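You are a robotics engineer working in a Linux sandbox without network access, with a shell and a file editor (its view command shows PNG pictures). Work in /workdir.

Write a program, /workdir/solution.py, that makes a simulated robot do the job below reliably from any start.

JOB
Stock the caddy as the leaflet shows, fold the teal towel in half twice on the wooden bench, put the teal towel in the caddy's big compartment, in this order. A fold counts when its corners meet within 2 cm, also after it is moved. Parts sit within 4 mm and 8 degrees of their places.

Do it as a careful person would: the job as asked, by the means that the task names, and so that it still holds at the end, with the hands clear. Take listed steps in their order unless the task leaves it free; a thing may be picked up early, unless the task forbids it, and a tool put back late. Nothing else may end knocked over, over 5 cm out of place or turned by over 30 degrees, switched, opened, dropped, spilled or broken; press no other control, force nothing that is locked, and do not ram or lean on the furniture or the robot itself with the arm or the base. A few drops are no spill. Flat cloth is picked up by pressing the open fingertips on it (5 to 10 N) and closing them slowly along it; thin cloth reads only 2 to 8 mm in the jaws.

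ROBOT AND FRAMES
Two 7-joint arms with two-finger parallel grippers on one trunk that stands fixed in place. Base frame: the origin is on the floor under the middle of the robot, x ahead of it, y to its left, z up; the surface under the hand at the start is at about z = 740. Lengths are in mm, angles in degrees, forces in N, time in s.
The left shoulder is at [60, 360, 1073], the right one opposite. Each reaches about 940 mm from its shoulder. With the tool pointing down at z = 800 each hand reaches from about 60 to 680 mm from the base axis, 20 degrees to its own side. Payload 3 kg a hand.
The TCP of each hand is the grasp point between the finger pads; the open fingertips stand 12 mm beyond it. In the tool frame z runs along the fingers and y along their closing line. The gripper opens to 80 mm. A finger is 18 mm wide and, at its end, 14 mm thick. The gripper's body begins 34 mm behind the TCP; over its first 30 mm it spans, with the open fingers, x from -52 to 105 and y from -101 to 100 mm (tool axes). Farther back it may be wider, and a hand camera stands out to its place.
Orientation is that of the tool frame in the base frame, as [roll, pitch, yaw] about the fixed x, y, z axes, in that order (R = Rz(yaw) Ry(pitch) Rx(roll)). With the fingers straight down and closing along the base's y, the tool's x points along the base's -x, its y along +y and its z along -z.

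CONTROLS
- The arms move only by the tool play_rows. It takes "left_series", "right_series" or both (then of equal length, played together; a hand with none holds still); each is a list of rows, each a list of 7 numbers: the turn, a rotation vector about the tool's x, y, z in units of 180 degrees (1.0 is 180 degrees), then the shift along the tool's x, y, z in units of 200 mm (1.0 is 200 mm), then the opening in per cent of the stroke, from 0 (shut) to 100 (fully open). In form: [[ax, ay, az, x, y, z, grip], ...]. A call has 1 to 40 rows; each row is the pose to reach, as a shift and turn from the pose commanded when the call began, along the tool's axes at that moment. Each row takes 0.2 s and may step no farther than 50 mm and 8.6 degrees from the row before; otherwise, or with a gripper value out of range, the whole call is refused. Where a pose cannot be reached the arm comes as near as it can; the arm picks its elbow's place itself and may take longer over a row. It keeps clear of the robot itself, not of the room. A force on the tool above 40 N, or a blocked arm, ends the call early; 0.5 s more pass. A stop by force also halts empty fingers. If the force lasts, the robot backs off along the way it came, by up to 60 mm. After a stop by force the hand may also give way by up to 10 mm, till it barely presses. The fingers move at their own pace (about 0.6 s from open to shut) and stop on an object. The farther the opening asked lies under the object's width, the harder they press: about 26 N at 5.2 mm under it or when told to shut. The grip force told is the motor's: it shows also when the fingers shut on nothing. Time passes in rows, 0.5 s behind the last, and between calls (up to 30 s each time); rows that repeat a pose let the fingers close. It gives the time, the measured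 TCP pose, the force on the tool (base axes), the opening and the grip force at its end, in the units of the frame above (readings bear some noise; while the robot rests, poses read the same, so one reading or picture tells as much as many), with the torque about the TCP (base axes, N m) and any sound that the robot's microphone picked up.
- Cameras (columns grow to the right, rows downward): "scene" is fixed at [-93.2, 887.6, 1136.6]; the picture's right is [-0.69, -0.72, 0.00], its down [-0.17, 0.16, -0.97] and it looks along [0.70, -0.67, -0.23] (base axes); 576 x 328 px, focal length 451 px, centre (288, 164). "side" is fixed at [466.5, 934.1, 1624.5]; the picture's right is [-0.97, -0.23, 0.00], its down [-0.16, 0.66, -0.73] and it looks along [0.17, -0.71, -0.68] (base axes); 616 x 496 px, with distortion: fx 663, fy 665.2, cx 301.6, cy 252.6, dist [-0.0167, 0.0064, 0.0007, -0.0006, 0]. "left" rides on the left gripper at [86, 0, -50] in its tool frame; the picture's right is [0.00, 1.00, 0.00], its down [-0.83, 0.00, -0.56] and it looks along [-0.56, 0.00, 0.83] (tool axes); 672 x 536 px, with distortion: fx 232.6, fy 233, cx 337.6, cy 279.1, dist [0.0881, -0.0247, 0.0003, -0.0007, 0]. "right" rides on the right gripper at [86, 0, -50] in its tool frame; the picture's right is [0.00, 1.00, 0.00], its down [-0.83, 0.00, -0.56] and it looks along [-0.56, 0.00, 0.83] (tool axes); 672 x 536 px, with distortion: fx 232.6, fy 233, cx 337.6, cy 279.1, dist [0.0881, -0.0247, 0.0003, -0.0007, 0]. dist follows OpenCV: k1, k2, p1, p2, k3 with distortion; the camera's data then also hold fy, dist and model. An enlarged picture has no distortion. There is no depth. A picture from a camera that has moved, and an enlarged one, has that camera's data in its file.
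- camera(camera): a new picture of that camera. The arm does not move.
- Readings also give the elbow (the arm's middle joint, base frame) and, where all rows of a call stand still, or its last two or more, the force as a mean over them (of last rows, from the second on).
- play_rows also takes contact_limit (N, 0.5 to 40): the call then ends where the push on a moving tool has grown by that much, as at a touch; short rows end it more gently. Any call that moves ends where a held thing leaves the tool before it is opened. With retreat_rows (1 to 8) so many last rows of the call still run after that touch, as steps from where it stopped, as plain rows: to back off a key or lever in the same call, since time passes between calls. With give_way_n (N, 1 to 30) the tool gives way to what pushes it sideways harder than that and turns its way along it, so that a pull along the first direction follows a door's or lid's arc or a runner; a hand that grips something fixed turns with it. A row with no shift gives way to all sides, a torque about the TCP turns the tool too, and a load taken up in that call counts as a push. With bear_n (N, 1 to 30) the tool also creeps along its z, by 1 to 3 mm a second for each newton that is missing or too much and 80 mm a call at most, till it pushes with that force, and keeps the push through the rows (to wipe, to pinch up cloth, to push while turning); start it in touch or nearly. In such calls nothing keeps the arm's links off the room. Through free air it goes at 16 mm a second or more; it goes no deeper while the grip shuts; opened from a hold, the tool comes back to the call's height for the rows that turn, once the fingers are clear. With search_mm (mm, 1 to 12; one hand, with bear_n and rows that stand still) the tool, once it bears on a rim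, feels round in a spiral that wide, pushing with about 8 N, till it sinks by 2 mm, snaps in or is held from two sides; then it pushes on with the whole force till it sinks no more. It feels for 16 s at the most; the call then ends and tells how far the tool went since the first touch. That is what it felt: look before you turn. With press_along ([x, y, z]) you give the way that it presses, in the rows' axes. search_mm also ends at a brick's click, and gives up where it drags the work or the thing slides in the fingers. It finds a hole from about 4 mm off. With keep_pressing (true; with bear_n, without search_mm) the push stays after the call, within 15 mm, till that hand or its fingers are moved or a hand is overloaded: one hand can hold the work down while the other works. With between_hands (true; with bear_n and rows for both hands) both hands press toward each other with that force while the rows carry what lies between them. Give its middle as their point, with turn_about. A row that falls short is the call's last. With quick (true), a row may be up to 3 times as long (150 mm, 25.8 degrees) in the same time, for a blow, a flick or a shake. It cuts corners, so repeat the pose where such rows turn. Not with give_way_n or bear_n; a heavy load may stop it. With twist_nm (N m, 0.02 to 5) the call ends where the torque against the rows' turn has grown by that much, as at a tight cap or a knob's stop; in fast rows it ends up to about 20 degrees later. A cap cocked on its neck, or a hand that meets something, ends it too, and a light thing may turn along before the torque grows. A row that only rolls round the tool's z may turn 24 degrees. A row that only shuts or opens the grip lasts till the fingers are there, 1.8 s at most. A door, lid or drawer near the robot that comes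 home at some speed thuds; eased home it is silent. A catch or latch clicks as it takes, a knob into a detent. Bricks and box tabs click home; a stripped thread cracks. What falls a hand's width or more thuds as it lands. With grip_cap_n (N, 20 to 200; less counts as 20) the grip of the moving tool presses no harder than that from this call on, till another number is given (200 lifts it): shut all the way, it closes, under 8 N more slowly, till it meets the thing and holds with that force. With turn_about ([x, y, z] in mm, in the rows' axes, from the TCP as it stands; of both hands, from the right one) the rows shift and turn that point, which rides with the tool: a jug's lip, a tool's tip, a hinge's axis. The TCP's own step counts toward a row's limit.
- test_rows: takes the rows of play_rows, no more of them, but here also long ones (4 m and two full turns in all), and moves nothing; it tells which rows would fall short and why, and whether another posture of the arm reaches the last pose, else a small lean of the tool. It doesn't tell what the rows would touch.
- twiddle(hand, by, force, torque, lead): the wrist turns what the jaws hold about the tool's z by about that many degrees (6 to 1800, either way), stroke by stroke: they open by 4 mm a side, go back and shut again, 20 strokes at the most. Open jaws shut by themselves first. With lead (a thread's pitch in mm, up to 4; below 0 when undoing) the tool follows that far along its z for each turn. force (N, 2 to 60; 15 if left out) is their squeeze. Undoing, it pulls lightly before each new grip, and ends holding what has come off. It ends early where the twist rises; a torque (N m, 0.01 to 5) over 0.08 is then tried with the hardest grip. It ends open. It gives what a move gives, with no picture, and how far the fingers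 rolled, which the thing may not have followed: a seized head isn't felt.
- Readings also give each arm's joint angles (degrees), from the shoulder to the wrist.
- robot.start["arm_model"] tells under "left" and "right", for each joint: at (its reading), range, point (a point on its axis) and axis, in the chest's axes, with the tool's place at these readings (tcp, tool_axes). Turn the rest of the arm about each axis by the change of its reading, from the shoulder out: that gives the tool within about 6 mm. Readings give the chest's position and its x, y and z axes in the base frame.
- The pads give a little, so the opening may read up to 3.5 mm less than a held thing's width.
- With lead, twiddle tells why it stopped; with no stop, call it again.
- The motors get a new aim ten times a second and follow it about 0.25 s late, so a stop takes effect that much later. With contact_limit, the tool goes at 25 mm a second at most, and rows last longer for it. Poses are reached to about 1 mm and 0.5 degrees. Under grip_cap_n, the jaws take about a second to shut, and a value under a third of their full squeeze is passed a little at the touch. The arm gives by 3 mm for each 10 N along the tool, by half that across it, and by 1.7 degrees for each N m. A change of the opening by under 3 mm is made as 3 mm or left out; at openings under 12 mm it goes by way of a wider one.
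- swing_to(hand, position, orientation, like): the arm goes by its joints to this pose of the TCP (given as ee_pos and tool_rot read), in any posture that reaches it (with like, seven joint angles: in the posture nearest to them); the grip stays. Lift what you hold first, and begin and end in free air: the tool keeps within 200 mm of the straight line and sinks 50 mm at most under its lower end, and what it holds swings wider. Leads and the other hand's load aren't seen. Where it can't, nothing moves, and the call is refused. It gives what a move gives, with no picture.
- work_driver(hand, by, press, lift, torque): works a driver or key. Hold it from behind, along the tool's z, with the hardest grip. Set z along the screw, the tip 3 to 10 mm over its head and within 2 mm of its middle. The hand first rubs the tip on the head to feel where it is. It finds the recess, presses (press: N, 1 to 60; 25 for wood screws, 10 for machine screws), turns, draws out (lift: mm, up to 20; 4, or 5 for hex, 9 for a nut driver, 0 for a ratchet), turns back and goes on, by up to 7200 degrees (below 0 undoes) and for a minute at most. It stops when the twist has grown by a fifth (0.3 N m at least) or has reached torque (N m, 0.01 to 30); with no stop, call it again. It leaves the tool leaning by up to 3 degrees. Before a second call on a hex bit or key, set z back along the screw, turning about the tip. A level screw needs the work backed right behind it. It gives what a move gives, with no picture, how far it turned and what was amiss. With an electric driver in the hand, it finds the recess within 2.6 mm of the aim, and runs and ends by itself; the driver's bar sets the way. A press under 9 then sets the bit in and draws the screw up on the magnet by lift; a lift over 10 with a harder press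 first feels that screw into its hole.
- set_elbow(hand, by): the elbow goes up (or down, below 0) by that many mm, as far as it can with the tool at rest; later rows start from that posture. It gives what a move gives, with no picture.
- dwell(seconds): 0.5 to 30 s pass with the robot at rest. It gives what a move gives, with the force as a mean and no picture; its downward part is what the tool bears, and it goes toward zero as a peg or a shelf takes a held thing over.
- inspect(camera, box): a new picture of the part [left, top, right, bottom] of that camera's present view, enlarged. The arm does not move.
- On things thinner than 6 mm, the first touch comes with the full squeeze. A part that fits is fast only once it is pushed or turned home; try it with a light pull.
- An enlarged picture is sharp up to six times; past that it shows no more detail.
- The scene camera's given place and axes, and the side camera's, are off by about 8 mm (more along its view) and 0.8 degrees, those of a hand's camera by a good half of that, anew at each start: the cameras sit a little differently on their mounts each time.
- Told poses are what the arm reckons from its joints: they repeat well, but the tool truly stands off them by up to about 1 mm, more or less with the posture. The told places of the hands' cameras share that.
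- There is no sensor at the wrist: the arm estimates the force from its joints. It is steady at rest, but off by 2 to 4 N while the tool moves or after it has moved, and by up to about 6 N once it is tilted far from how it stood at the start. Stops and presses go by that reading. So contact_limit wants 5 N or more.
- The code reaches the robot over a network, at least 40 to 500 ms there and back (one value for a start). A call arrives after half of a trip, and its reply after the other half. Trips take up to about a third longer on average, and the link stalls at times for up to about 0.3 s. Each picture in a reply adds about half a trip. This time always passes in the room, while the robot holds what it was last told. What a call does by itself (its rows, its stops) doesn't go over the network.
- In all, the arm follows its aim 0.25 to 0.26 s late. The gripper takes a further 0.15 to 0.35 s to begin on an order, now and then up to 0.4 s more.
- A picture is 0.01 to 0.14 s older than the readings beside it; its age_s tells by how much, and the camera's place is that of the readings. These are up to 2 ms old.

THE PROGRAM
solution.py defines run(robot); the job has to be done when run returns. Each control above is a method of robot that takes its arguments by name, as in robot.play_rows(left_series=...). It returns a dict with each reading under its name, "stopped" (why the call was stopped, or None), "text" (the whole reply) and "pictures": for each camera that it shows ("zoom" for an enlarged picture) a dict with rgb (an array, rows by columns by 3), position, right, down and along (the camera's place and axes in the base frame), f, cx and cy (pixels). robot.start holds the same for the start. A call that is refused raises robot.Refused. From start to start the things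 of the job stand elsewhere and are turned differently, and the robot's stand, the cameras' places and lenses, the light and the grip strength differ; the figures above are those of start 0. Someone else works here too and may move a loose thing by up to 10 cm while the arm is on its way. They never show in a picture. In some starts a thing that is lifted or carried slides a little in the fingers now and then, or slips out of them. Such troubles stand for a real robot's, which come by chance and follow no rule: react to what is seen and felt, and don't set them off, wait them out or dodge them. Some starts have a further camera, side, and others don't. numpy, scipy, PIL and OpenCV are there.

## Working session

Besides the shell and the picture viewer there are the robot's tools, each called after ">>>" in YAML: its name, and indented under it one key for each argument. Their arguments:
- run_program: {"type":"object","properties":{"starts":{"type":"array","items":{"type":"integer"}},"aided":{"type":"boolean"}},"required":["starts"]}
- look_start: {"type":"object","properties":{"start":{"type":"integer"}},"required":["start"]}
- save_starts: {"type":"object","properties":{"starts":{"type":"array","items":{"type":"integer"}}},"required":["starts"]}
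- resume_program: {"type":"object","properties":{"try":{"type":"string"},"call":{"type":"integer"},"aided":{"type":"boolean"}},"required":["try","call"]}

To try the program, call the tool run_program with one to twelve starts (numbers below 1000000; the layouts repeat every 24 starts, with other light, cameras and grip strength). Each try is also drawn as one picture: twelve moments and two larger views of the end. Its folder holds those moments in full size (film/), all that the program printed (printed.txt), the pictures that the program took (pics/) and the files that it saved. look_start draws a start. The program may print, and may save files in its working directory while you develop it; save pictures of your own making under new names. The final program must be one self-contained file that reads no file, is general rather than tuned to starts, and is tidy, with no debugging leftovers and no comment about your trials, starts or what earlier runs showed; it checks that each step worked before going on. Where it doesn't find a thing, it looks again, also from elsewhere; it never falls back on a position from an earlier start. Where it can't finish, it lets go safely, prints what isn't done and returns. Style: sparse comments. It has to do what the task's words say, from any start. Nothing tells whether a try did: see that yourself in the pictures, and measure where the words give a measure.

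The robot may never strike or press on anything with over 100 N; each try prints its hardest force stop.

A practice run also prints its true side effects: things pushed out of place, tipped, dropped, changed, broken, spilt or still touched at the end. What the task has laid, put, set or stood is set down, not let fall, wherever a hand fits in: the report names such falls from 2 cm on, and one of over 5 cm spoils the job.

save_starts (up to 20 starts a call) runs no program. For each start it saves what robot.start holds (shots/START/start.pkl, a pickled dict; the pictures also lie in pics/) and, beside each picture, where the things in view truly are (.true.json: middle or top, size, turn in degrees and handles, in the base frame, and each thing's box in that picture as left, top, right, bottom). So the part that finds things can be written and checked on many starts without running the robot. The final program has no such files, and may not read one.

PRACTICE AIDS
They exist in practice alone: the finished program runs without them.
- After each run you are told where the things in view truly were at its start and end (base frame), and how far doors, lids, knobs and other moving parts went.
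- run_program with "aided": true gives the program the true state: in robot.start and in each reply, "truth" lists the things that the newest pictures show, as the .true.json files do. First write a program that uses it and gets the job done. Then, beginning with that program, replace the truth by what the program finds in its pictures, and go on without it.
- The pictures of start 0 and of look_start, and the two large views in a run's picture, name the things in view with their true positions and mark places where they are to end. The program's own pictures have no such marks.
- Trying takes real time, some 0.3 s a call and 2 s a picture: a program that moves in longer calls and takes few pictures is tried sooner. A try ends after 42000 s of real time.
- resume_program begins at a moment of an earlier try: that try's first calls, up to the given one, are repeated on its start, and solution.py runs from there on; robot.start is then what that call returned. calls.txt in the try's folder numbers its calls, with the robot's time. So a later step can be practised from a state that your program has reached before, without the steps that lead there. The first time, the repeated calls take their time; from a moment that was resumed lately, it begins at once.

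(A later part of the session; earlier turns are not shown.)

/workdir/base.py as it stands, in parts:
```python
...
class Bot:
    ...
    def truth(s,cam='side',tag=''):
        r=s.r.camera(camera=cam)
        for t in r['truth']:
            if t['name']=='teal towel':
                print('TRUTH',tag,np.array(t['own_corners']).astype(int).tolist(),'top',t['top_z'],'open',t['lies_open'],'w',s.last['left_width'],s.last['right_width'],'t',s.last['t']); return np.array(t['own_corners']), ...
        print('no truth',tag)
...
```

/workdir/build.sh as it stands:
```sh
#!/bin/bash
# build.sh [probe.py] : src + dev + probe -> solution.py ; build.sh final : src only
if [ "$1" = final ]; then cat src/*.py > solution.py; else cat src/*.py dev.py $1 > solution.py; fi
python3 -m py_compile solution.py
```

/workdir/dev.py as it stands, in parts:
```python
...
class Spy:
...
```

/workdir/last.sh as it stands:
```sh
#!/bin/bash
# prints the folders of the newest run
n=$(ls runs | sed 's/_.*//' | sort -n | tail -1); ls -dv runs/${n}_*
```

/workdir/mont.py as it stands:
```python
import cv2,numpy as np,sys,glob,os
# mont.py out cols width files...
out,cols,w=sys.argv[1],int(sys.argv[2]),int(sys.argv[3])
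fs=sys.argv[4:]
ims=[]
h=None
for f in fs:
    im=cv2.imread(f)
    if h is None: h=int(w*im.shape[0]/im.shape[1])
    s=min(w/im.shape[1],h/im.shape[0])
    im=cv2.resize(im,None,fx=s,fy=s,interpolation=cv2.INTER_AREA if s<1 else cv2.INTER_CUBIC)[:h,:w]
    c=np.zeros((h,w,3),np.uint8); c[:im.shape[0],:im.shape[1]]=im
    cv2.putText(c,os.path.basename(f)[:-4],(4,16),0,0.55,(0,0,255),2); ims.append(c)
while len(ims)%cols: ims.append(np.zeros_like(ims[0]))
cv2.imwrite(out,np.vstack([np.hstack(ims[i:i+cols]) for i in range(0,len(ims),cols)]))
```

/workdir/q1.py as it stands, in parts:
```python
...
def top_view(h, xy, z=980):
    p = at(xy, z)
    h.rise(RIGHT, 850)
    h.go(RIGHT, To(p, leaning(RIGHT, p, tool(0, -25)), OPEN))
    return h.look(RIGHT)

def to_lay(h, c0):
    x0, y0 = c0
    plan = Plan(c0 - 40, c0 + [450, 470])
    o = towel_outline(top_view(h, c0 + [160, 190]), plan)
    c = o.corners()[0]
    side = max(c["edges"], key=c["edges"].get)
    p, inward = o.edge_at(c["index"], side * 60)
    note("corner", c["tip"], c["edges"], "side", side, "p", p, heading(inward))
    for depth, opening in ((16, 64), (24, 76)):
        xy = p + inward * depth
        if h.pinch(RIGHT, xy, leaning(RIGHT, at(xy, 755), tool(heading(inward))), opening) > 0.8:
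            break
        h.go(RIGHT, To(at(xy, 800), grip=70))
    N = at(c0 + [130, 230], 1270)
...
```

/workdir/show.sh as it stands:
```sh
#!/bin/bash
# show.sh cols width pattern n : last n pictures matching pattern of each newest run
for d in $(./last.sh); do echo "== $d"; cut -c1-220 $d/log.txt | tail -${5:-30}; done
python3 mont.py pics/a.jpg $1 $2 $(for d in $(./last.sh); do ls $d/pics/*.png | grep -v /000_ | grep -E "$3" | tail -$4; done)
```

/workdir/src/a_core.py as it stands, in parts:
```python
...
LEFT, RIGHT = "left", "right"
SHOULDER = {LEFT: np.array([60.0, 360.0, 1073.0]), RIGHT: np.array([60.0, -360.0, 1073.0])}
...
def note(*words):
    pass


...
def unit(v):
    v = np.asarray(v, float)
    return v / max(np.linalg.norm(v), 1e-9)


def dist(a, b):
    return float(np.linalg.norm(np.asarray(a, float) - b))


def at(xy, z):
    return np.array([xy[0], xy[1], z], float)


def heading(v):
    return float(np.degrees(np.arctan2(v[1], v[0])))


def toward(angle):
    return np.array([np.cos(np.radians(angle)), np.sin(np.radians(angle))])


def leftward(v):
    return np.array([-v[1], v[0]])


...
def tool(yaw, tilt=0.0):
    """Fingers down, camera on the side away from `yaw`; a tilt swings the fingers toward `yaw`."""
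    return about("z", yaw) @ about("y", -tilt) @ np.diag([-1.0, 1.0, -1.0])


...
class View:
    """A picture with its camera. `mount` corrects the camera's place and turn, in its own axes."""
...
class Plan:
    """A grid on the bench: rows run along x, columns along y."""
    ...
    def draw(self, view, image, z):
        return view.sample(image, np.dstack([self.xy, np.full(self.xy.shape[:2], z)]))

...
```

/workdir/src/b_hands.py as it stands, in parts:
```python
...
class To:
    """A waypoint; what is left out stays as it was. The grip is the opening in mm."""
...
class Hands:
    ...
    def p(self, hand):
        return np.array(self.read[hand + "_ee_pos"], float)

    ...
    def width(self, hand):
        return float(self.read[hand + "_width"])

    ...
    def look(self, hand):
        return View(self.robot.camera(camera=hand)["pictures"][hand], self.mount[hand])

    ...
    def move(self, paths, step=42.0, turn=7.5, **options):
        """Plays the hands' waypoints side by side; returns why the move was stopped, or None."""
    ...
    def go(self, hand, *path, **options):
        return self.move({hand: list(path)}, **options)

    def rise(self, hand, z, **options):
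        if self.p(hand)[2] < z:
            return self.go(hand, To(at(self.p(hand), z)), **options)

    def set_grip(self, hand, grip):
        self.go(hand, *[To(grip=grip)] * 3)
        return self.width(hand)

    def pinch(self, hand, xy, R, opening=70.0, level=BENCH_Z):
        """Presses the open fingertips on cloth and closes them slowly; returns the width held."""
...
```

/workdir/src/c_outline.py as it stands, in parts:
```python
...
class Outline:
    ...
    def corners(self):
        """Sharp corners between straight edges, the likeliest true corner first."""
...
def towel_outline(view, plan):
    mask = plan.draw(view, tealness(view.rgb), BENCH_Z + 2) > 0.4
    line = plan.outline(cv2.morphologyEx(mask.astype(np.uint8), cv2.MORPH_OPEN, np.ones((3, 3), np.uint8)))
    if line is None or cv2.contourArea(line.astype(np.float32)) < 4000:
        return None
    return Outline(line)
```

View /workdir/pics/a.jpg

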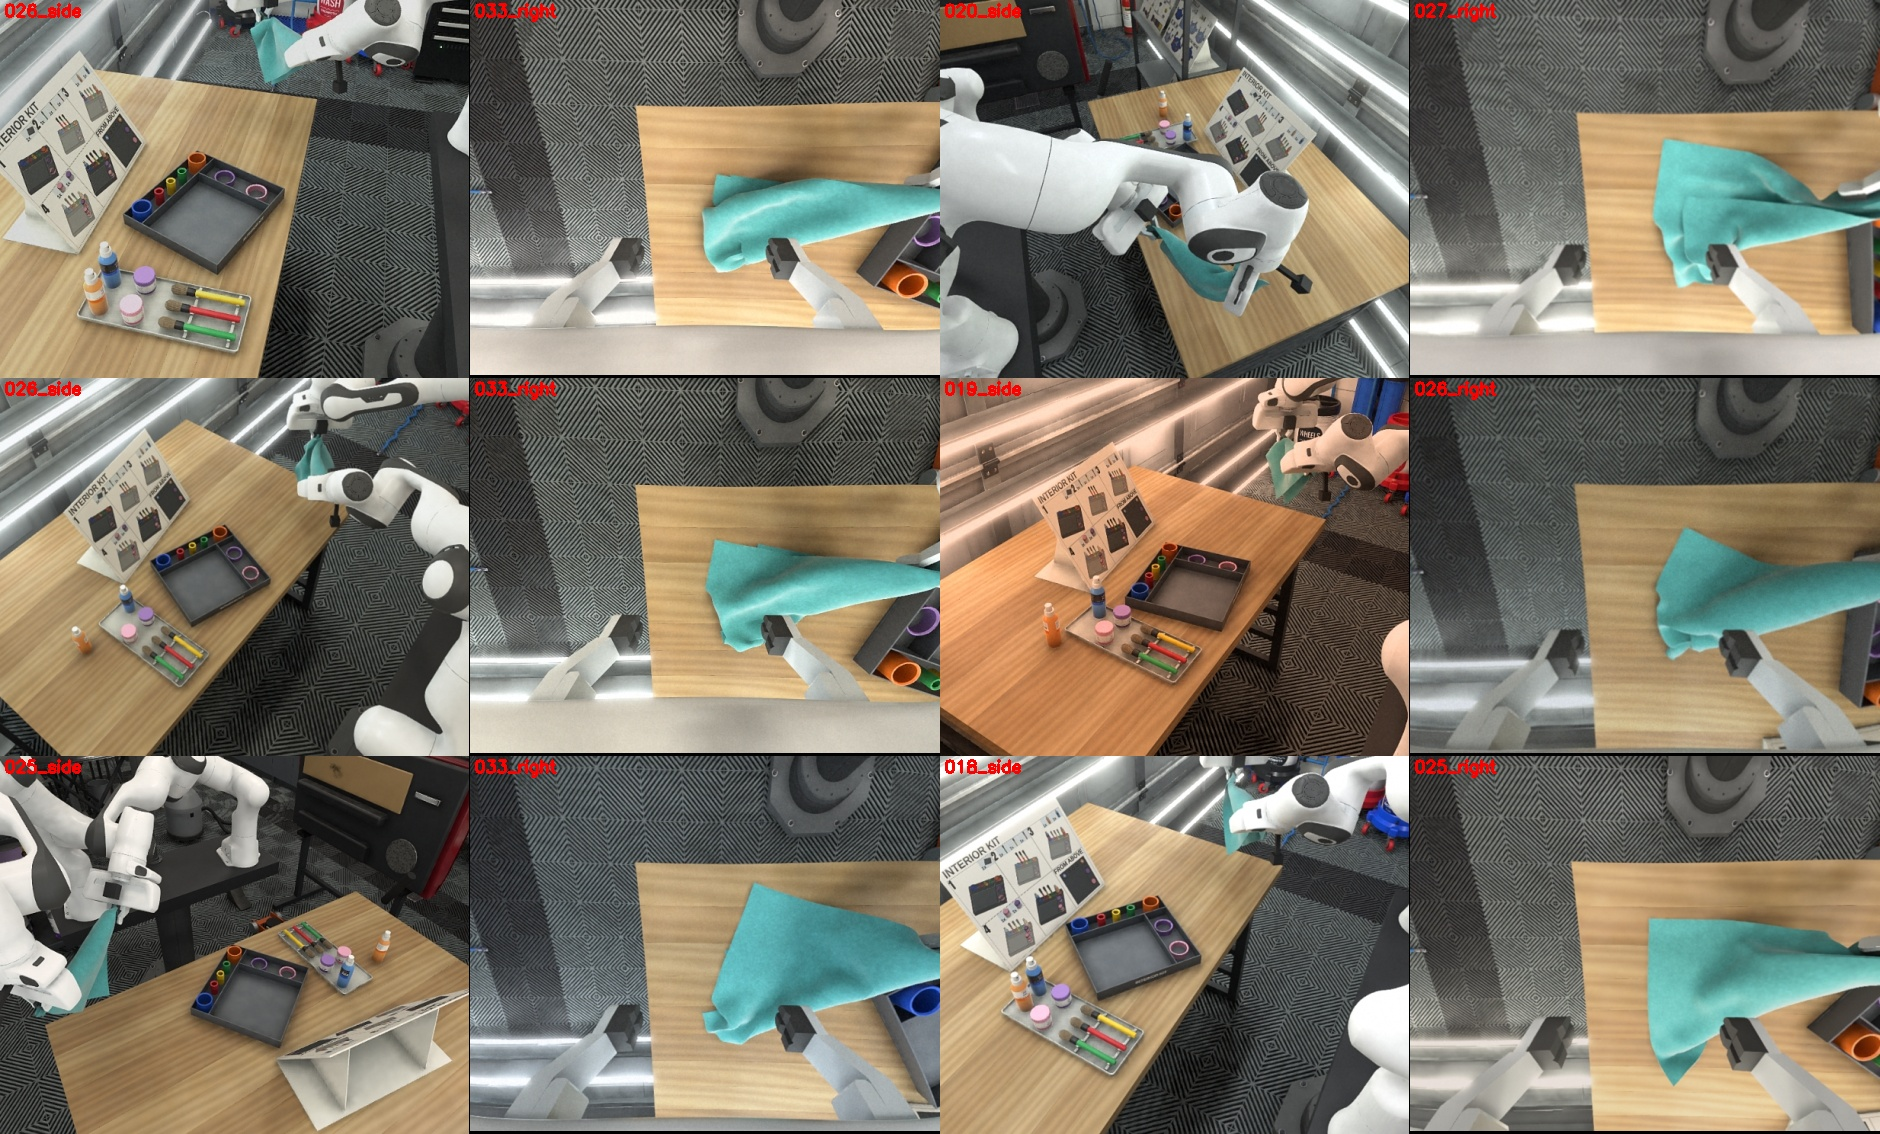

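```bash
cd /workdir && cat runs/010_start0/calls.txt | cut -c1-120 | sed -n 15,22p; cat > q2.py <<'E'
def run(robot):
    robot = Spy(robot); h = Hands(robot)
    u = unit(h.p(RIGHT) - h.p(LEFT))
    for k in range(11):
        h.go(RIGHT, To(h.p(RIGHT) + u * 9), To(), To(), To())
        f = {s: np.array(h.read[s + "_ft_force"]) for s in SHOULDER}
        note("span", dist(h.p(LEFT), h.p(RIGHT)), "L", f[LEFT] @ u, "R", -f[RIGHT] @ u, h.width(LEFT), h.width(RIGHT))
        if k % 3 == 1: robot.camera(camera="side")
E
./build.sh q2.py
```

```text
15 35.6 s camera
16 38.0 s play_rows
17 40.2 s play_rows
18 45.6 s play_rows
19 45.7 s camera
20 50.4 s play_rows
21 52.6 s play_rows
22 53.8 s play_rows
```

>>> resume_program:
  try: "runs/010_start0"
  call: 18
  aided: true

```text
start 0: the program ran to its end; ended at 61 s after 15 calls; force stops 0; side effects: kit towel is still touched; picture: runs/011_start0/film.png
truly, at the start (base frame, mm): grey caddy middle [726.0, 94.0, 762.0], turned -110.0 degrees; green brush middle [652.0, 425.0, 758.0], turned -90.0 degrees; red brush middle [652.0, 385.0, 758.0], turned -90.0 degrees; yellow brush middle [652.0, 345.0, 758.0], turned -90.0 degrees; orange bottle middle [858.0, 419.0, 805.0], turned -90.0 degrees; blue bottle middle [858.0, 351.0, 805.0], turned -90.0 degrees; purple jar middle [784.0, 349.0, 768.0], turned -90.0 degrees; pink jar middle [784.0, 421.0, 768.0], turned -90.0 degrees; teal towel middle [691.0, -304.0, 759.0], its own corners [[695.0, -267.0, 742.0], [781.0, -342.0, 741.0], [719.0, -344.0, 783.0], [552.0, -250.0, 741.0]], 34% lying open; wooden bench top [930.0, 150.0, 740.0], turned -90.0 degrees; caddy's big compartment top [712.0, 136.0, 744.0], turned -110.0 degrees
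truly, at the end (base frame, mm): grey caddy middle [726.0, 94.0, 762.0], turned -110.0 degrees; green brush middle [652.0, 425.0, 758.0], turned -90.0 degrees; red brush middle [652.0, 385.0, 758.0], turned -90.0 degrees; yellow brush middle [652.0, 345.0, 758.0], turned -90.0 degrees; orange bottle middle [858.0, 419.0, 805.0], turned -90.0 degrees; blue bottle middle [858.0, 351.0, 805.0], turned -90.0 degrees; purple jar middle [784.0, 349.0, 768.0], turned -90.0 degrees; pink jar middle [784.0, 421.0, 768.0], turned -90.0 degrees; teal towel middle [682.0, -357.0, 1001.0], its own corners [[710.0, -348.0, 892.0], [527.0, -185.0, 1033.0], [708.0, -323.0, 899.0], [779.0, -462.0, 984.0]], 26% lying open; wooden bench top [930.0, 150.0, 740.0], turned -90.0 degrees; caddy's big compartment top [712.0, 136.0, 744.0], turned -110.0 degrees
```

```bash
cd /workdir && ./show.sh 4 470 "side" 4 24; python3 mont.py pics/a.jpg 3 600 runs/010_start0/pics/0{02,03,04,05,06,07,08,09,1,2}*_{right,left}.png 2>/dev/null; ls runs/010_start0/pics/*.png
```

```text
== runs/011_start0
  1  47.0 span 267.7 L 5.3 R 0.1 1.5 2.9
  2  48.4 span 276.8 L 5.1 R -0.3 1.5 2.9
  3  48.4   TRUTH side [[656,-344,848],[518,-183,1025],[657,-333,861],[725,-407,982]] top 1045.0 open 0.2
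  4  49.9 span 285.5 L 5.0 R 0.4 1.5 2.9
  5  51.3 span 295.0 L 5.3 R 3.4 1.5 2.9
  6  52.7 span 303.0 L 5.7 R 2.1 1.5 2.9
  7  52.7   TRUTH side [[664,-350,861],[518,-184,1025],[675,-316,871],[741,-429,982]] top 1046.0 open 0.24
  8  54.2 span 312.2 L 6.1 R 2.9 1.5 2.9
  9  55.6 span 320.6 L 6.9 R 2.5 1.5 2.9
 10  57.0 span 328.9 L 7.1 R 3.5 1.5 2.9
 11  57.0   TRUTH side [[680,-353,875],[520,-184,1028],[688,-322,881],[758,-448,981]] top 1045.0 open 0.26
 12  58.5 span 337.3 L 8.5 R 5.0 1.5 2.9
 13  59.9 span 344.9 L 9.8 R 7.7 1.5 2.9
 14  61.3 span 353.1 L 12.3 R 9.7 1.5 2.9
 15  61.3   TRUTH side [[708,-350,891],[527,-185,1033],[710,-322,900],[779,-462,984]] top 1046.0 open 0.26
runs/010_start0/pics/000_left.png
runs/010_start0/pics/000_right.png
runs/010_start0/pics/000_scene.png
runs/010_start0/pics/000_side.png
runs/010_start0/pics/002_right.png
runs/010_start0/pics/011_left.png
runs/010_start0/pics/014_left.png
runs/010_start0/pics/018_left.png
runs/010_start0/pics/020_left.png
runs/010_start0/pics/026_side.png
runs/010_start0/pics/033_right.png
```

```bash
cd /workdir && cat > vw.py <<'E'
import glob,json,re,sys
exec("".join(open(f).read() for f in sorted(glob.glob('/workdir/src/*.py'))))
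def load(png,mount=None):
    d=json.load(open(png[:-4]+'.json')); d['rgb']=cv2.imread(png)[:,:,::-1]; return View(d,mount)
def grid(ims,cols,out='pics/a.jpg'):
    ims=list(ims)
    while len(ims)%cols: ims.append(np.zeros_like(ims[0]))
    cv2.imwrite(out,np.vstack([np.hstack(ims[i:i+cols]) for i in range(0,len(ims),cols)]),[cv2.IMWRITE_JPEG_QUALITY,90])
def topdown(v,c,r,pitch=1.0,z=742):
    pl=Plan(np.array(c[:2])-r,np.array(c[:2])+r,pitch); im=pl.draw(v,v.rgb,z)[:,:,::-1].copy()
    return im,(lambda p:tuple(int(round(x)) for x in ((np.array(p[:2])-pl.low)/pitch)[::-1]))
E
cat runs/010_start0/pics/002_right.json; python3 - <<'E'
exec(open('vw.py').read())
ims=[]
for s,xy,hd in ((0,(609,-258),-86.8),(5,(646,-412),-117.5),(9,(735,-212),-114.7),(14,(719,-318),-131.7),(18,(606,-492),24.3),(20,(598,-128),-17)):
    f=[f for f in sorted(glob.glob(f'runs/010_start{s}/pics/*right.png')) if '/000' not in f][0]
    v=load(f); xy=np.array(xy); im,px=topdown(v,xy+[50,-30],150,0.6)
    for k in (-1,1): cv2.circle(im,px(xy+k*39*toward(hd+90)),14,(0,0,255),1)
    ims.append(im)
grid(ims,3)
E
```

```text
{"position": [628.4, -274.1, 1062.3], "right": [-0.0002, 1.0, 0.0034], "down": [0.9872, -0.0003, 0.1593], "along": [0.1593, 0.0034, -0.9872], "f": 232.6, "cx": 337.6, "cy": 279.1, "fy": 233.0, "dist": [0.0881, -0.0247, 0.0003, -0.0007, 0], "model": "radial", "age_s": 0.121}
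```

View /workdir/pics/a.jpg

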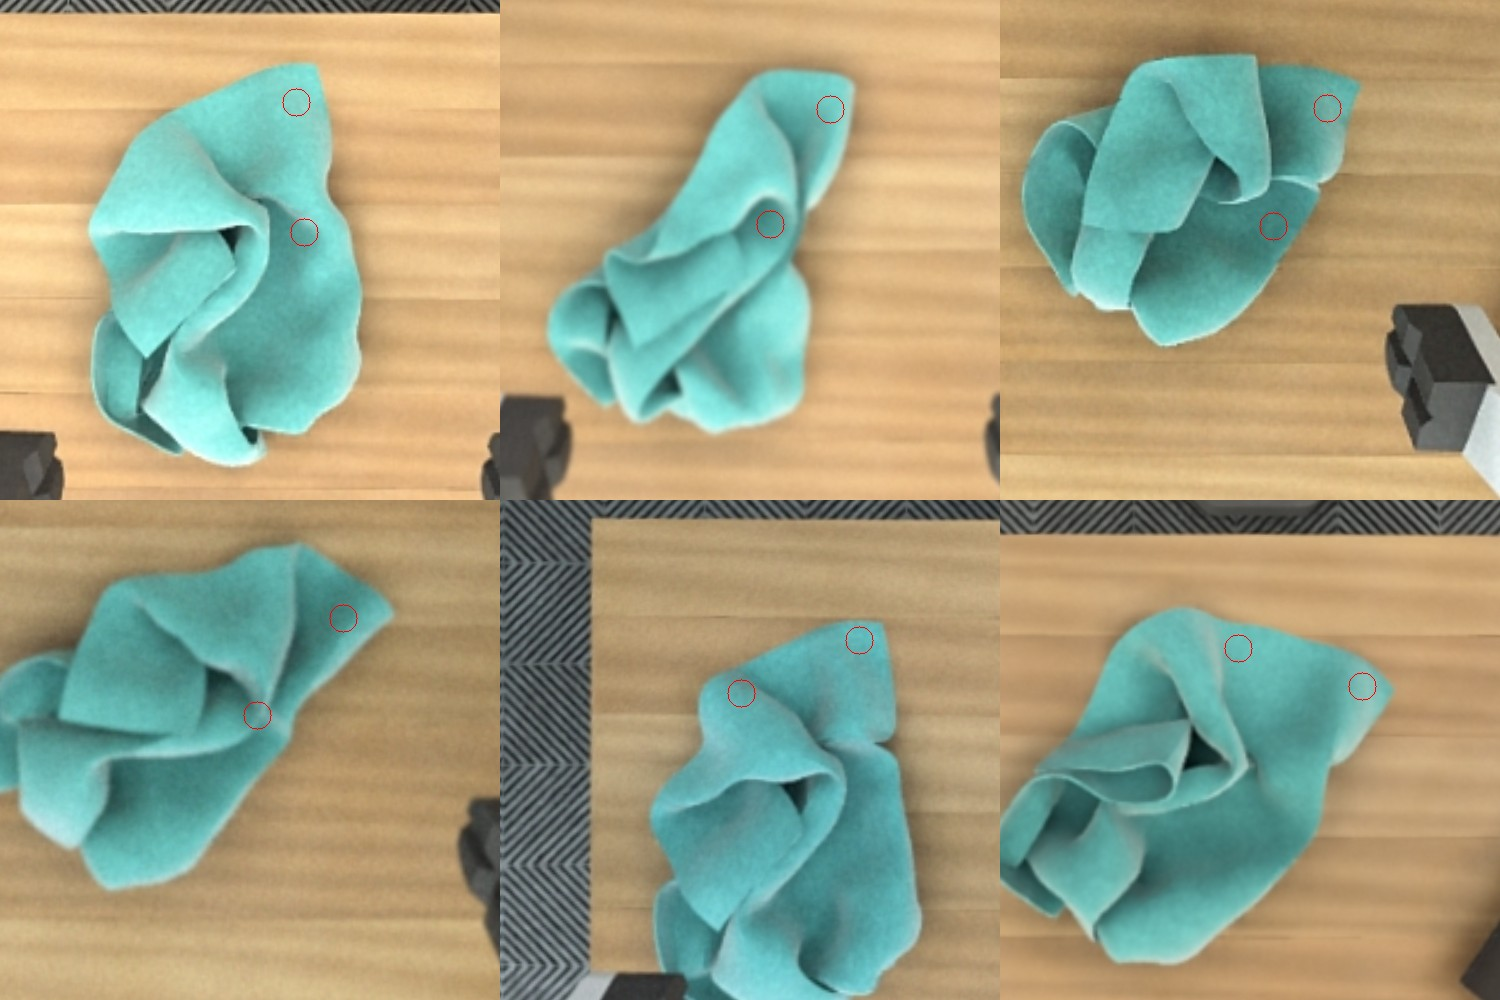

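```bash
cd /workdir && python3 - <<'E'
s=open('q1.py').read()
s=s.replace('side = max(c["edges"], key=c["edges"].get)','side = 1')
s=s[:s.index('def run(robot)')]
open('lq1.py','w').write(s)
E
cat > q3.py <<'E'
def to_mid(h, c0, view):
    x0, y0 = c0
    o = towel_outline(view, Plan(c0 - 40, c0 + [400, 330]))
    cs = [c for c in o.corners() if 170 < dist(c["tip"], h.p(LEFT)[:2]) < 300 and c["tip"][0] < x0 + 170]
    note("corners", [(c["tip"].round().tolist(), round(c["score"], 1), round(c["angle"])) for c in o.corners()])
    c = cs[0]
    for depth, opening in ((40, 68), (50, 80)):
        xy = c["tip"] + c["inward"] * depth
        if h.pinch(RIGHT, xy, tool(heading(c["inward"])), opening) > 0.8:
            break
        h.go(RIGHT, To(at(xy, 800), grip=70))
    yl = y0 + 310; span = 205
    h.move({LEFT: [To(at(h.p(LEFT), 880)), To([x0 + 50, yl, 1070], tool(-45, 50))],
            RIGHT: [To(at(xy, 830)), To([x0 + 50, yl - span, 1070], tool(45, -20))]}, step=32)
    for k in range(4):
        h.go(RIGHT, To(h.p(RIGHT) - [0, 7, 0]), To(), To(), To())
        note("span", dist(h.p(LEFT), h.p(RIGHT)), "L", -h.read["left_ft_force"][1], "R", h.read["right_ft_force"][1], h.width(LEFT), h.width(RIGHT))
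    h.robot.camera(camera="side")
    span = 218
    def both(*xz):
        h.move({LEFT: [To([x0 + x, yl, z], tool(-45, t)) for x, z, t, _ in xz],
                RIGHT: [To([x0 + x, yl - span, z], tool(0, t) @ tool(0).T @ tool(45)) for x, z, _, t in xz]}, step=26)
    both((-40, 1060, 50, -20), (-50, 930, 45, -25), (60, 915, 45, -25), (165, 895, 45, -25))
    view = h.look(RIGHT)
    return view, both, yl, span

def to_fold(h, c0, view, both, yl, span):
    cs = np.array(h.robot.truth["teal towel"]["own_corners"]); low = cs[np.argsort(cs[:, 2])[:2]]
    B, A = low[np.argsort(-low[:, 1])][:, :2]
    e = unit(A - B); f = leftward(e); note("B", B, "A", A, dist(A, B))
    L = B + 17 * e + 17 * f; R = L + span * e + 8 * f
    a = heading(f)
    h.move({LEFT: [To(at(L + f * 60, 835), tool(a - 45, 35)), To(at(L, 785), tool(a - 45, 25)), To(at(L, 764))],
            RIGHT: [To(at(R + f * 60, 835), tool(a + 45, -10)), To(at(R, 785), tool(a + 45)), To(at(R, 759))]}, step=20)
    h.robot.camera(camera="side"); note("at", h.p(LEFT), h.p(RIGHT))
    h.go(RIGHT, *[To(grip=g) for g in np.linspace(15, 70, 6)], To())
    h.rise(RIGHT, 830)
    h.set_grip(LEFT, 50)
    h.go(LEFT, To(h.p(LEFT) + [-30, 30, 70]), To(h.p(LEFT) + [-120, 200, 250]))
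    top_view(h, c0 + [110, 190], 930)
    cs = np.array(h.robot.truth["teal towel"]["own_corners"])[:, :2]
    note("GAPS", sorted(round(dist(cs[i], cs[i - 1])) for i in range(4)))

def run(robot):
    robot = Spy(robot); h = Hands(robot)
    b = robot.truth["wooden bench"]["top"]; c0 = np.array([b[0] - 405, b[1] - 615])
    to_fold(h, c0, *to_mid(h, c0, to_lay(h, c0)))
E
cat lq1.py q3.py > q.py; ./build.sh q.py
```

```text
(no output)
```

>>> run_program:
  starts: [0,5,9,14,18,20]
  aided: true

```text
start 0: the program ran to its end; ended at 91 s after 37 calls; force stops 0; side effects: none; picture: runs/012_start0/film.png
truly, at the start (base frame, mm): grey caddy middle [726.0, 94.0, 762.0], turned -110.0 degrees; green brush middle [652.0, 425.0, 758.0], turned -90.0 degrees; red brush middle [652.0, 385.0, 758.0], turned -90.0 degrees; yellow brush middle [652.0, 345.0, 758.0], turned -90.0 degrees; orange bottle middle [858.0, 419.0, 805.0], turned -90.0 degrees; blue bottle middle [858.0, 351.0, 805.0], turned -90.0 degrees; purple jar middle [784.0, 349.0, 768.0], turned -90.0 degrees; pink jar middle [784.0, 421.0, 768.0], turned -90.0 degrees; teal towel middle [691.0, -304.0, 759.0], its own corners [[695.0, -267.0, 742.0], [781.0, -342.0, 741.0], [719.0, -344.0, 783.0], [552.0, -250.0, 741.0]], 34% lying open; wooden bench top [930.0, 150.0, 740.0], turned -90.0 degrees; caddy's big compartment top [712.0, 136.0, 744.0], turned -110.0 degrees
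truly, at the end (base frame, mm): grey caddy middle [726.0, 94.0, 762.0], turned -110.0 degrees; green brush middle [652.0, 425.0, 758.0], turned -90.0 degrees; red brush middle [652.0, 385.0, 758.0], turned -90.0 degrees; yellow brush middle [652.0, 345.0, 758.0], turned -90.0 degrees; orange bottle middle [858.0, 419.0, 805.0], turned -90.0 degrees; blue bottle middle [858.0, 351.0, 805.0], turned -90.0 degrees; purple jar middle [784.0, 349.0, 768.0], turned -90.0 degrees; pink jar middle [784.0, 421.0, 768.0], turned -90.0 degrees; teal towel middle [683.0, -355.0, 756.0], its own corners [[630.0, -350.0, 745.0], [711.0, -256.0, 741.0], [582.0, -464.0, 745.0], [602.0, -337.0, 741.0]], 31% lying open; wooden bench top [930.0, 150.0, 740.0], turned -90.0 degrees; caddy's big compartment top [712.0, 136.0, 744.0], turned -110.0 degrees

start 5: the program ran to its end; ended at 96 s after 37 calls; force stops 0; side effects: none; picture: runs/012_start5/film.png
truly, at the start (base frame, mm): grey caddy middle [735.0, -21.0, 762.0], turned -162.0 degrees; green brush middle [652.0, 275.0, 758.0], turned -90.0 degrees; red brush middle [652.0, 235.0, 758.0], turned -90.0 degrees; yellow brush middle [652.0, 195.0, 758.0], turned -90.0 degrees; orange bottle middle [821.0, 390.0, 801.0], turned 63.0 degrees; blue bottle middle [858.0, 201.0, 805.0], turned -90.0 degrees; purple jar middle [784.0, 199.0, 768.0], turned -90.0 degrees; pink jar middle [784.0, 271.0, 768.0], turned -90.0 degrees; teal towel middle [709.0, -463.0, 763.0], its own corners [[725.0, -443.0, 741.0], [760.0, -536.0, 741.0], [735.0, -499.0, 793.0], [600.0, -396.0, 741.0]], 26% lying open; wooden bench top [930.0, 0.0, 740.0], turned -90.0 degrees; caddy's big compartment top [759.0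, 16.0, 744.0], turned -162.0 degrees; white drying tray middle [730.0, 235.0, 749.0], turned -90.0 degrees
truly, at the end (base frame, mm): grey caddy middle [735.0, -21.0, 762.0], turned -162.0 degrees; green brush middle [652.0, 275.0, 758.0], turned -90.0 degrees; red brush middle [652.0, 235.0, 758.0], turned -90.0 degrees; yellow brush middle [652.0, 195.0, 758.0], turned -90.0 degrees; orange bottle middle [821.0, 390.0, 801.0], turned 63.0 degrees; blue bottle middle [858.0, 201.0, 805.0], turned -90.0 degrees; purple jar middle [784.0, 199.0, 768.0], turned -90.0 degrees; pink jar middle [784.0, 271.0, 768.0], turned -90.0 degrees; teal towel middle [698.0, -383.0, 751.0], its own corners [[672.0, -351.0, 741.0], [644.0, -231.0, 741.0], [622.0, -453.0, 745.0], [751.0, -537.0, 741.0]], 44% lying open; wooden bench top [930.0, 0.0, 740.0], turned -90.0 degrees; caddy's big compartment top [759.0, 16.0, 744.0], turned -162.0 degrees

start 9: the program crashed; ended at 51 s after 19 calls; force stops 0; side effects: kit towel is still touched; picture: runs/012_start9/film.png
truly, at the start (base frame, mm): grey caddy middle [795.0, 101.0, 762.0], turned -110.0 degrees; green brush middle [702.0, 425.0, 758.0], turned -90.0 degrees; red brush middle [702.0, 385.0, 758.0], turned -90.0 degrees; yellow brush middle [702.0, 345.0, 758.0], turned -90.0 degrees; orange bottle middle [916.0, 526.0, 801.0], turned 66.0 degrees; blue bottle middle [908.0, 351.0, 805.0], turned -90.0 degrees; purple jar middle [834.0, 349.0, 768.0], turned -90.0 degrees; pink jar middle [834.0, 421.0, 768.0], turned -90.0 degrees; teal towel middle [753.0, -281.0, 761.0], its own corners [[775.0, -280.0, 741.0], [816.0, -344.0, 756.0], [765.0, -334.0, 781.0], [689.0, -170.0,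 741.0]], 28% lying open; wooden bench top [980.0, 150.0, 740.0], turned -90.0 degrees; caddy's big compartment top [780.0, 144.0, 744.0], turned -110.0 degrees; white drying tray middle [780.0, 385.0, 749.0], turned -90.0 degrees
truly, at the end (base frame, mm): grey caddy middle [795.0, 101.0, 762.0], turned -110.0 degrees; green brush middle [702.0, 425.0, 758.0], turned -90.0 degrees; red brush middle [702.0, 385.0, 758.0], turned -90.0 degrees; yellow brush middle [702.0, 345.0, 758.0], turned -90.0 degrees; orange bottle middle [916.0, 526.0, 801.0], turned 66.0 degrees; blue bottle middle [908.0, 351.0, 805.0], turned -90.0 degrees; purple jar middle [834.0, 349.0, 768.0], turned -90.0 degrees; pink jar middle [834.0, 421.0, 768.0], turned -90.0 degrees; teal towel middle [748.0, -214.0, 775.0], its own corners [[673.0, -127.0, 814.0], [684.0, -120.0, 788.0], [778.0, -369.0, 747.0], [784.0, -323.0, 742.0]], 32% lying open; caddy's big compartment top [780.0, 144.0, 744.0], turned -110.0 degrees
Traceback (most recent call last):
  File "solution.py", line 514, in run
    to_fold(h, c0, *to_mid(h, c0, to_lay(h, c0)))
                    ~~~~~~^^^^^^^^^^^^^^^^^^^^^^
  File "solution.py", line 473, in to_mid
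    c = cs[0]
        ~~^^^
IndexError: list index out of range

start 14: the program ran to its end; ended at 96 s after 44 calls; force stops 0; side effects: none; picture: runs/012_start14/film.png
truly, at the start (base frame, mm): grey caddy middle [720.0, 16.0, 762.0], turned -79.0 degrees; green brush middle [652.0, 325.0, 758.0], turned -90.0 degrees; red brush middle [652.0, 285.0, 758.0], turned -90.0 degrees; yellow brush middle [652.0, 245.0, 758.0], turned -90.0 degrees; orange bottle middle [887.0, 391.0, 801.0], turned 49.0 degrees; blue bottle middle [858.0, 251.0, 805.0], turned -90.0 degrees; purple jar middle [784.0, 249.0, 768.0], turned -90.0 degrees; pink jar middle [784.0, 321.0, 768.0], turned -90.0 degrees; teal towel middle [744.0, -402.0, 759.0], its own corners [[762.0, -409.0, 741.0], [774.0, -503.0, 741.0], [735.0, -454.0, 781.0], [688.0, -275.0, 741.0]], 31% lying open; wooden bench top [930.0, 50.0, 740.0], turned -90.0 degrees; caddy's big compartment top [686.0, 45.0, 744.0], turned -79.0 degrees; white drying tray middle [730.0, 285.0, 749.0], turned -90.0 degrees
truly, at the end (base frame, mm): grey caddy middle [720.0, 16.0, 762.0], turned -79.0 degrees; green brush middle [652.0, 325.0, 758.0], turned -90.0 degrees; red brush middle [652.0, 285.0, 758.0], turned -90.0 degrees; yellow brush middle [652.0, 245.0, 758.0], turned -90.0 degrees; orange bottle middle [887.0, 391.0, 801.0], turned 49.0 degrees; blue bottle middle [858.0, 251.0, 805.0], turned -90.0 degrees; purple jar middle [784.0, 249.0, 768.0], turned -90.0 degrees; pink jar middle [784.0, 321.0, 768.0], turned -90.0 degrees; teal towel middle [674.0, -336.0, 752.0], its own corners [[684.0, -334.0, 749.0], [557.0, -254.0, 741.0], [567.0, -341.0, 746.0], [729.0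, -383.0, 742.0]], 35% lying open; wooden bench top [930.0, 50.0, 740.0], turned -90.0 degrees; caddy's big compartment top [686.0, 45.0, 744.0], turned -79.0 degrees

start 18: the program ran to its end; ended at 86 s after 42 calls; force stops 0; side effects: none; picture: runs/012_start18/film.png
truly, at the start (base frame, mm): grey caddy middle [738.0, -57.0, 762.0], turned 124.0 degrees; green brush middle [652.0, 275.0, 758.0], turned -90.0 degrees; red brush middle [652.0, 235.0, 758.0], turned -90.0 degrees; yellow brush middle [652.0, 195.0, 758.0], turned -90.0 degrees; orange bottle middle [839.0, 383.0, 801.0], turned 124.0 degrees; blue bottle middle [858.0, 201.0, 805.0], turned -90.0 degrees; purple jar middle [784.0, 199.0, 768.0], turned -90.0 degrees; pink jar middle [784.0, 271.0, 768.0], turned -90.0 degrees; teal towel middle [714.0, -494.0, 761.0], its own corners [[724.0, -475.0, 741.0], [806.0, -534.0, 741.0], [747.0, -526.0, 787.0], [582.0, -446.0, 741.0]], 31% lying open; wooden bench top [930.0, 0.0, 740.0], turned -90.0 degrees; caddy's big compartment top [780.0, -71.0, 744.0], turned 124.0 degrees; white drying tray middle [730.0, 235.0, 749.0], turned -90.0 degrees
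truly, at the end (base frame, mm): grey caddy middle [738.0, -57.0, 762.0], turned 124.0 degrees; green brush middle [652.0, 275.0, 758.0], turned -90.0 degrees; red brush middle [652.0, 235.0, 758.0], turned -90.0 degrees; yellow brush middle [652.0, 195.0, 758.0], turned -90.0 degrees; orange bottle middle [839.0, 383.0, 801.0], turned 124.0 degrees; blue bottle middle [858.0, 201.0, 805.0], turned -90.0 degrees; purple jar middle [784.0, 199.0, 768.0], turned -90.0 degrees; pink jar middle [784.0, 271.0, 768.0], turned -90.0 degrees; teal towel middle [613.0, -516.0, 750.0], its own corners [[665.0, -581.0, 741.0], [539.0, -494.0, 763.0], [540.0, -610.0, 744.0], [543.0, -514.0, 753.0]], 30% lying open; wooden bench top [930.0, 0.0, 740.0], turned -90.0 degrees; caddy's big compartment top [780.0, -71.0, 744.0], turned 124.0 degrees

start 20: the program ran to its end; ended at 75 s after 39 calls; force stops 0; side effects: none; picture: runs/012_start20/film.png
truly, at the start (base frame, mm): grey caddy middle [748.0, 154.0, 762.0], turned -124.0 degrees; green brush middle [652.0, 475.0, 758.0], turned -90.0 degrees; red brush middle [652.0, 435.0, 758.0], turned -90.0 degrees; yellow brush middle [652.0, 395.0, 758.0], turned -90.0 degrees; orange bottle middle [855.0, 454.0, 805.0], turned -99.0 degrees; blue bottle middle [858.0, 401.0, 805.0], turned -90.0 degrees; purple jar middle [784.0, 399.0, 768.0], turned -90.0 degrees; pink jar middle [784.0, 471.0, 768.0], turned -90.0 degrees; teal towel middle [675.0, -213.0, 759.0], its own corners [[693.0, -212.0, 741.0], [728.0, -285.0, 741.0], [656.0, -280.0, 775.0], [610.0, -79.0, 741.0]], 32% lying open; wooden bench top [930.0, 200.0, 740.0], turned -90.0 degrees; caddy's big compartment top [744.0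, 199.0, 744.0], turned -124.0 degrees
truly, at the end (base frame, mm): grey caddy middle [748.0, 154.0, 762.0], turned -124.0 degrees; green brush middle [652.0, 475.0, 758.0], turned -90.0 degrees; red brush middle [652.0, 435.0, 758.0], turned -90.0 degrees; yellow brush middle [652.0, 395.0, 758.0], turned -90.0 degrees; orange bottle middle [855.0, 454.0, 805.0], turned -99.0 degrees; blue bottle middle [858.0, 401.0, 805.0], turned -90.0 degrees; purple jar middle [784.0, 399.0, 768.0], turned -90.0 degrees; pink jar middle [784.0, 471.0, 768.0], turned -90.0 degrees; teal towel middle [673.0, -180.0, 747.0], its own corners [[637.0, -31.0, 741.0], [661.0, -27.0, 741.0], [568.0, -272.0, 757.0], [582.0, -323.0, 741.0]], 44% lying open; wooden bench top [930.0, 200.0, 740.0], turned -90.0 degrees; caddy's big compartment top [744.0, 199.0, 744.0], turned -124.0 degrees; white drying tray middle [730.0, 435.0, 749.0], turned -90.0 degrees
```

```bash
cd /workdir; for d in $(./last.sh); do echo == $d; grep -v "TRUTH left" $d/log.txt | grep -v -E "tip|flare" | tail -n +2 | cut -c1-170; done; python3 mont.py pics/a.jpg 6 330 $(for k in 3 2 1; do for d in $(./last.sh); do ls $d/pics/*right.png | tail -$k | head -1; done; done)
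```

```text
== runs/012_start0
  2   2.4 corner [546,-249] {1: 118, -1: 82} side 1 p [563,-305] 24.1
  5  16.4 pinch right [578,-299] 754.3 6.2
 12  36.4 left holds 2.0
 12  36.4 span 295.7
 14  39.5   TRUTH side [[547,-252,889],[549,-199,950],[657,-352,822],[727,-446,973]] top 1046.0 open 0.2
 19  51.8   TRUTH right [[557,-215,741],[631,-118,759],[614,-360,741],[796,-371,741]] top 856.0 open 0.45
 19  51.8 corners [([610.0, -357.0], np.float64(3.7), 89), ([589.0, -136.0], np.float64(2.2), 109), ([555.0, -216.0], np.float64(1.6), 91), ([729.0, -136.0], np.float64(1
 22  64.8 pinch right [633,-325] 754.2 2.7
 24  69.3 span 211.6 L 1.4 R -0.1 2.0 2.7
 25  70.7 span 218.0 L 1.4 R 0.0 2.0 2.7
 26  72.1 span 225.6 L 1.5 R 1.5 2.0 2.7
 27  73.5 span 232.4 L 2.2 R 1.2 2.0 2.7
 28  73.5   TRUTH side [[546,-301,1010],[589,-172,1000],[561,-416,1087],[630,-363,854]] top 1091.0 open 0.18
 30  78.4   TRUTH right [[653,-287,820],[708,-158,825],[677,-404,908],[617,-348,741]] top 917.0 open 0.2
 30  78.4 B [653,-287] A [617,-348] 70.8
 31  80.9 short left [659,-310,764] [703,-273,857] [57,89,-55.4,27.6,84.5,44,-45]
 32  80.9   TRUTH side [[637,-394,780],[708,-275,784],[609,-508,867],[606,-330,742]] top 880.0 open 0.22
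 32  80.9 at [703,-273,857] [632,-485,853]
 37  90.7   TRUTH right [[630,-350,745],[711,-256,741],[582,-464,745],[602,-337,741]] top 796.0 open 0.31
 37  90.7 GAPS [31,124,129,245]
== runs/012_start5
  2   2.2 corner [592,-381] {1: 58, -1: 118} side 1 p [597,-436] 28.8
  5  10.8 pinch right [611,-428] 754.5 3.2
 12  30.2 left holds 2.0
 12  30.2 span 272.8
 14  33.8   TRUTH side [[572,-439,839],[544,-353,990],[675,-516,860],[652,-562,983]] top 1041.0 open 0.23
 19  50.8   TRUTH right [[557,-392,741],[632,-277,796],[652,-496,742],[733,-498,741]] top 849.0 open 0.41
 19  50.8 corners [([600.0, -286.0], np.float64(3.0), 106), ([546.0, -409.0], np.float64(2.1), 88), ([725.0, -286.0], np.float64(1.1), 114), ([655.0, -496.0], np.float64(
 22  64.6 pinch right [680,-465] 755.0 7.0
 24  69.8 span 211.2 L -3.7 R 0.7 2.0 3.5
 25  71.6 span 218.4 L -3.2 R 0.8 2.0 3.5
 26  73.3 span 225.6 L -2.9 R 1.0 2.0 3.5
 27  75.1 span 232.1 L -1.9 R 1.3 2.0 3.5
 28  75.1   TRUTH side [[538,-501,982],[591,-304,1041],[541,-564,1074],[604,-536,966]] top 1094.0 open 0.27
 30  81.0   TRUTH right [[675,-497,799],[704,-300,866],[658,-548,900],[715,-526,791]] top 917.0 open 0.24
 30  81.0 B [675,-497] A [715,-526] 49.4
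 31  82.9 short left [699,-493,764] [691,-310,892] [48,82.5,-4,27.5,-0.5,25.8,6.5]
 32  82.9   TRUTH side [[688,-500,794],[705,-305,863],[679,-554,895],[736,-516,785]] top 915.0 open 0.24
 32  82.9 at [691,-310,892] [710,-527,890]
 37  95.0   TRUTH right [[672,-351,741],[644,-231,741],[622,-453,745],[751,-537,741]] top 779.0 open 0.44
 37  95.0 GAPS [123,154,202,223]
== runs/012_start9
  2   2.3 corner [683,-176] {1: 136, -1: 166} side 1 p [672,-234] -9.3
  5  15.7 pinch right [688,-236] 754.1 6.9
 12  32.6 left holds 2.2
 12  32.6 span 262.1
 14  35.7   TRUTH side [[581,-205,1003],[607,-203,982],[773,-374,896],[729,-424,986]] top 1049.0 open 0.21
 19  50.2   TRUTH right [[673,-127,814],[684,-120,788],[778,-369,747],[784,-323,742]] top 862.0 open 0.32
 19  50.2 corners [([770.0, -370.0], np.float64(3.6), 86), ([681.0, -136.0], np.float64(1.8), 72), ([781.0, -136.0], np.float64(1.0), 112), ([805.0, -200.0], np.float64(0
== runs/012_start14
  2   2.1 corner [684,-260] {1: 76, -1: 94} side 1 p [654,-310] -20.9
  5  11.1 pinch right [669,-316] 754.3 3.4
 17  34.7 left holds 1.9
 17  34.7 span 285.3
 19  39.2   TRUTH side [[545,-359,848],[535,-311,977],[643,-487,861],[688,-495,970]] top 1045.0 open 0.21
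 24  54.8   TRUTH right [[528,-351,741],[616,-237,789],[644,-460,741],[753,-425,748]] top 851.0 open 0.44
 24  54.8 corners [([525.0, -346.0], np.float64(3.2), 89), ([584.0, -236.0], np.float64(2.5), 112), ([643.0, -457.0], np.float64(2.2), 89), ([737.0, -236.0], np.float64(1
 27  63.4 pinch right [668,-425] 755.1 11.2
 29  69.0 span 211.3 L 3.6 R 1.6 1.9 10.8
 30  70.5 span 218.5 L 3.4 R 1.4 1.9 10.8
 31  72.0 span 225.2 L 2.6 R 1.3 1.9 10.8
 32  73.5 span 232.5 L 2.7 R 1.6 1.9 10.8
 33  73.5   TRUTH side [[530,-417,969],[580,-266,1028],[591,-310,826],[544,-464,961]] top 1088.0 open 0.25
 35  79.2   TRUTH right [[681,-411,783],[691,-266,853],[580,-309,746],[660,-444,784]] top 914.0 open 0.28
 35  79.2 B [580,-309] A [681,-411] 143.5
 36  82.5 short left [604,-309,764] [622,-289,808] [63.2,85.6,-36.1,29.2,12.4,52.3,57.7]
 37  82.5   TRUTH side [[743,-365,753],[618,-289,765],[582,-336,742],[744,-397,743]] top 834.0 open 0.32
 37  82.5 at [622,-289,808] [774,-448,798]
 44  95.7   TRUTH right [[684,-334,749],[557,-254,741],[567,-341,746],[729,-383,742]] top 788.0 open 0.35
 44  95.7 GAPS [67,88,150,167]
== runs/012_start18
  2   1.8 corner [579,-443] {1: 118, -1: 64} side 1 p [593,-499] 24.5
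  5   9.4 pinch right [607,-493] 754.0 3.7
 17  33.6 left holds 0.0
 17  33.6 span 279.4
 19  38.0   TRUTH side [[653,-517,799],[756,-611,741],[666,-581,847],[696,-582,982]] top 1034.0 open 0.13
 24  52.6   TRUTH right [[579,-499,743],[804,-541,741],[659,-567,775],[754,-521,756]] top 784.0 open 0.33
 24  52.6 corners [([576.0, -496.0], np.float64(2.8), 87), ([815.0, -451.0], np.float64(-0.1), 118)]
 27  59.7 pinch right [615,-504] 753.6 2.6
 29  64.8 span 212.7 L 2.1 R -0.1 0.0 2.6
 30  66.2 span 219.6 L 3.2 R -0.2 0.0 2.6
 31  67.6 span 226.4 L 3.2 R 1.5 0.0 2.6
 32  69.1 span 233.4 L 3.2 R 0.6 0.0 2.6
 33  69.1   TRUTH side [[559,-559,1094],[581,-483,817],[624,-595,741],[557,-492,817]] top 1094.0 open 0.15
 35  73.8   TRUTH right [[681,-553,913],[538,-493,761],[541,-610,744],[544,-514,753]] top 913.0 open 0.27
 35  73.8 B [544,-514] A [541,-610] 96.0
 36  75.2 short left [560,-532,764] [685,-316,892] [47.3,82.4,0,27.8,-3.5,25.3,4.9]
 37  75.2   TRUTH side [[675,-570,909],[540,-494,762],[540,-610,744],[544,-515,753]] top 909.0 open 0.27
 37  75.2 at [685,-316,892] [685,-541,891]
 42  85.9   TRUTH right [[665,-581,741],[539,-494,763],[540,-610,744],[543,-514,753]] top 783.0 open 0.3
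 42  85.9 GAPS [96,116,139,153]
== runs/012_start20
  2   1.6 corner [611,-69] {1: 148, -1: 76} side 1 p [583,-123] -17.0
  5   7.5 pinch right [598,-128] 753.8 3.4
 12  25.9 left holds 2.0
 12  25.9 span 303.1
 14  28.9   TRUTH side [[650,-206,865],[522,-141,992],[664,-289,839],[705,-395,994]] top 1041.0 open 0.24
 19  41.8   TRUTH right [[627,-211,741],[613,-63,805],[628,-295,741],[894,-240,752]] top 852.0 open 0.43
 19  41.8 corners [([625.0, -86.0], np.float64(4.1), 90), ([632.0, -291.0], np.float64(3.8), 90), ([922.0, -232.0], np.float64(0.9), 81), ([768.0, -86.0], np.float64(-1.3
 22  48.3 pinch right [659,-262] 753.9 2.7
 24  52.6 span 210.6 L -1.1 R 1.2 2.0 2.7
 25  54.0 span 217.3 L -0.5 R 0.6 2.0 2.7
 26  55.4 span 222.4 L 1.9 R 2.3 2.4 2.7
 27  56.8 span 225.1 L 6.9 R 6.2 2.4 2.7
 28  56.8   TRUTH side [[610,-53,881],[565,-99,1040],[543,-355,1094],[600,-334,820]] top 1096.0 open 0.15
 30  61.5   TRUTH right [[643,-35,741],[682,-89,867],[662,-351,918],[575,-323,741]] top 922.0 open 0.4
 30  61.5 B [643,-35] A [575,-323] 295.9
 32  64.2   TRUTH side [[637,-32,741],[645,-33,745],[574,-285,769],[582,-323,741]] top 793.0 open 0.43
 32  64.2 at [656,-55,766] [614,-270,760]
 39  75.3   TRUTH right [[637,-31,741],[661,-27,741],[568,-272,757],[582,-323,741]] top 775.0 open 0.44
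 39  75.3 GAPS [24,53,262,297]
```

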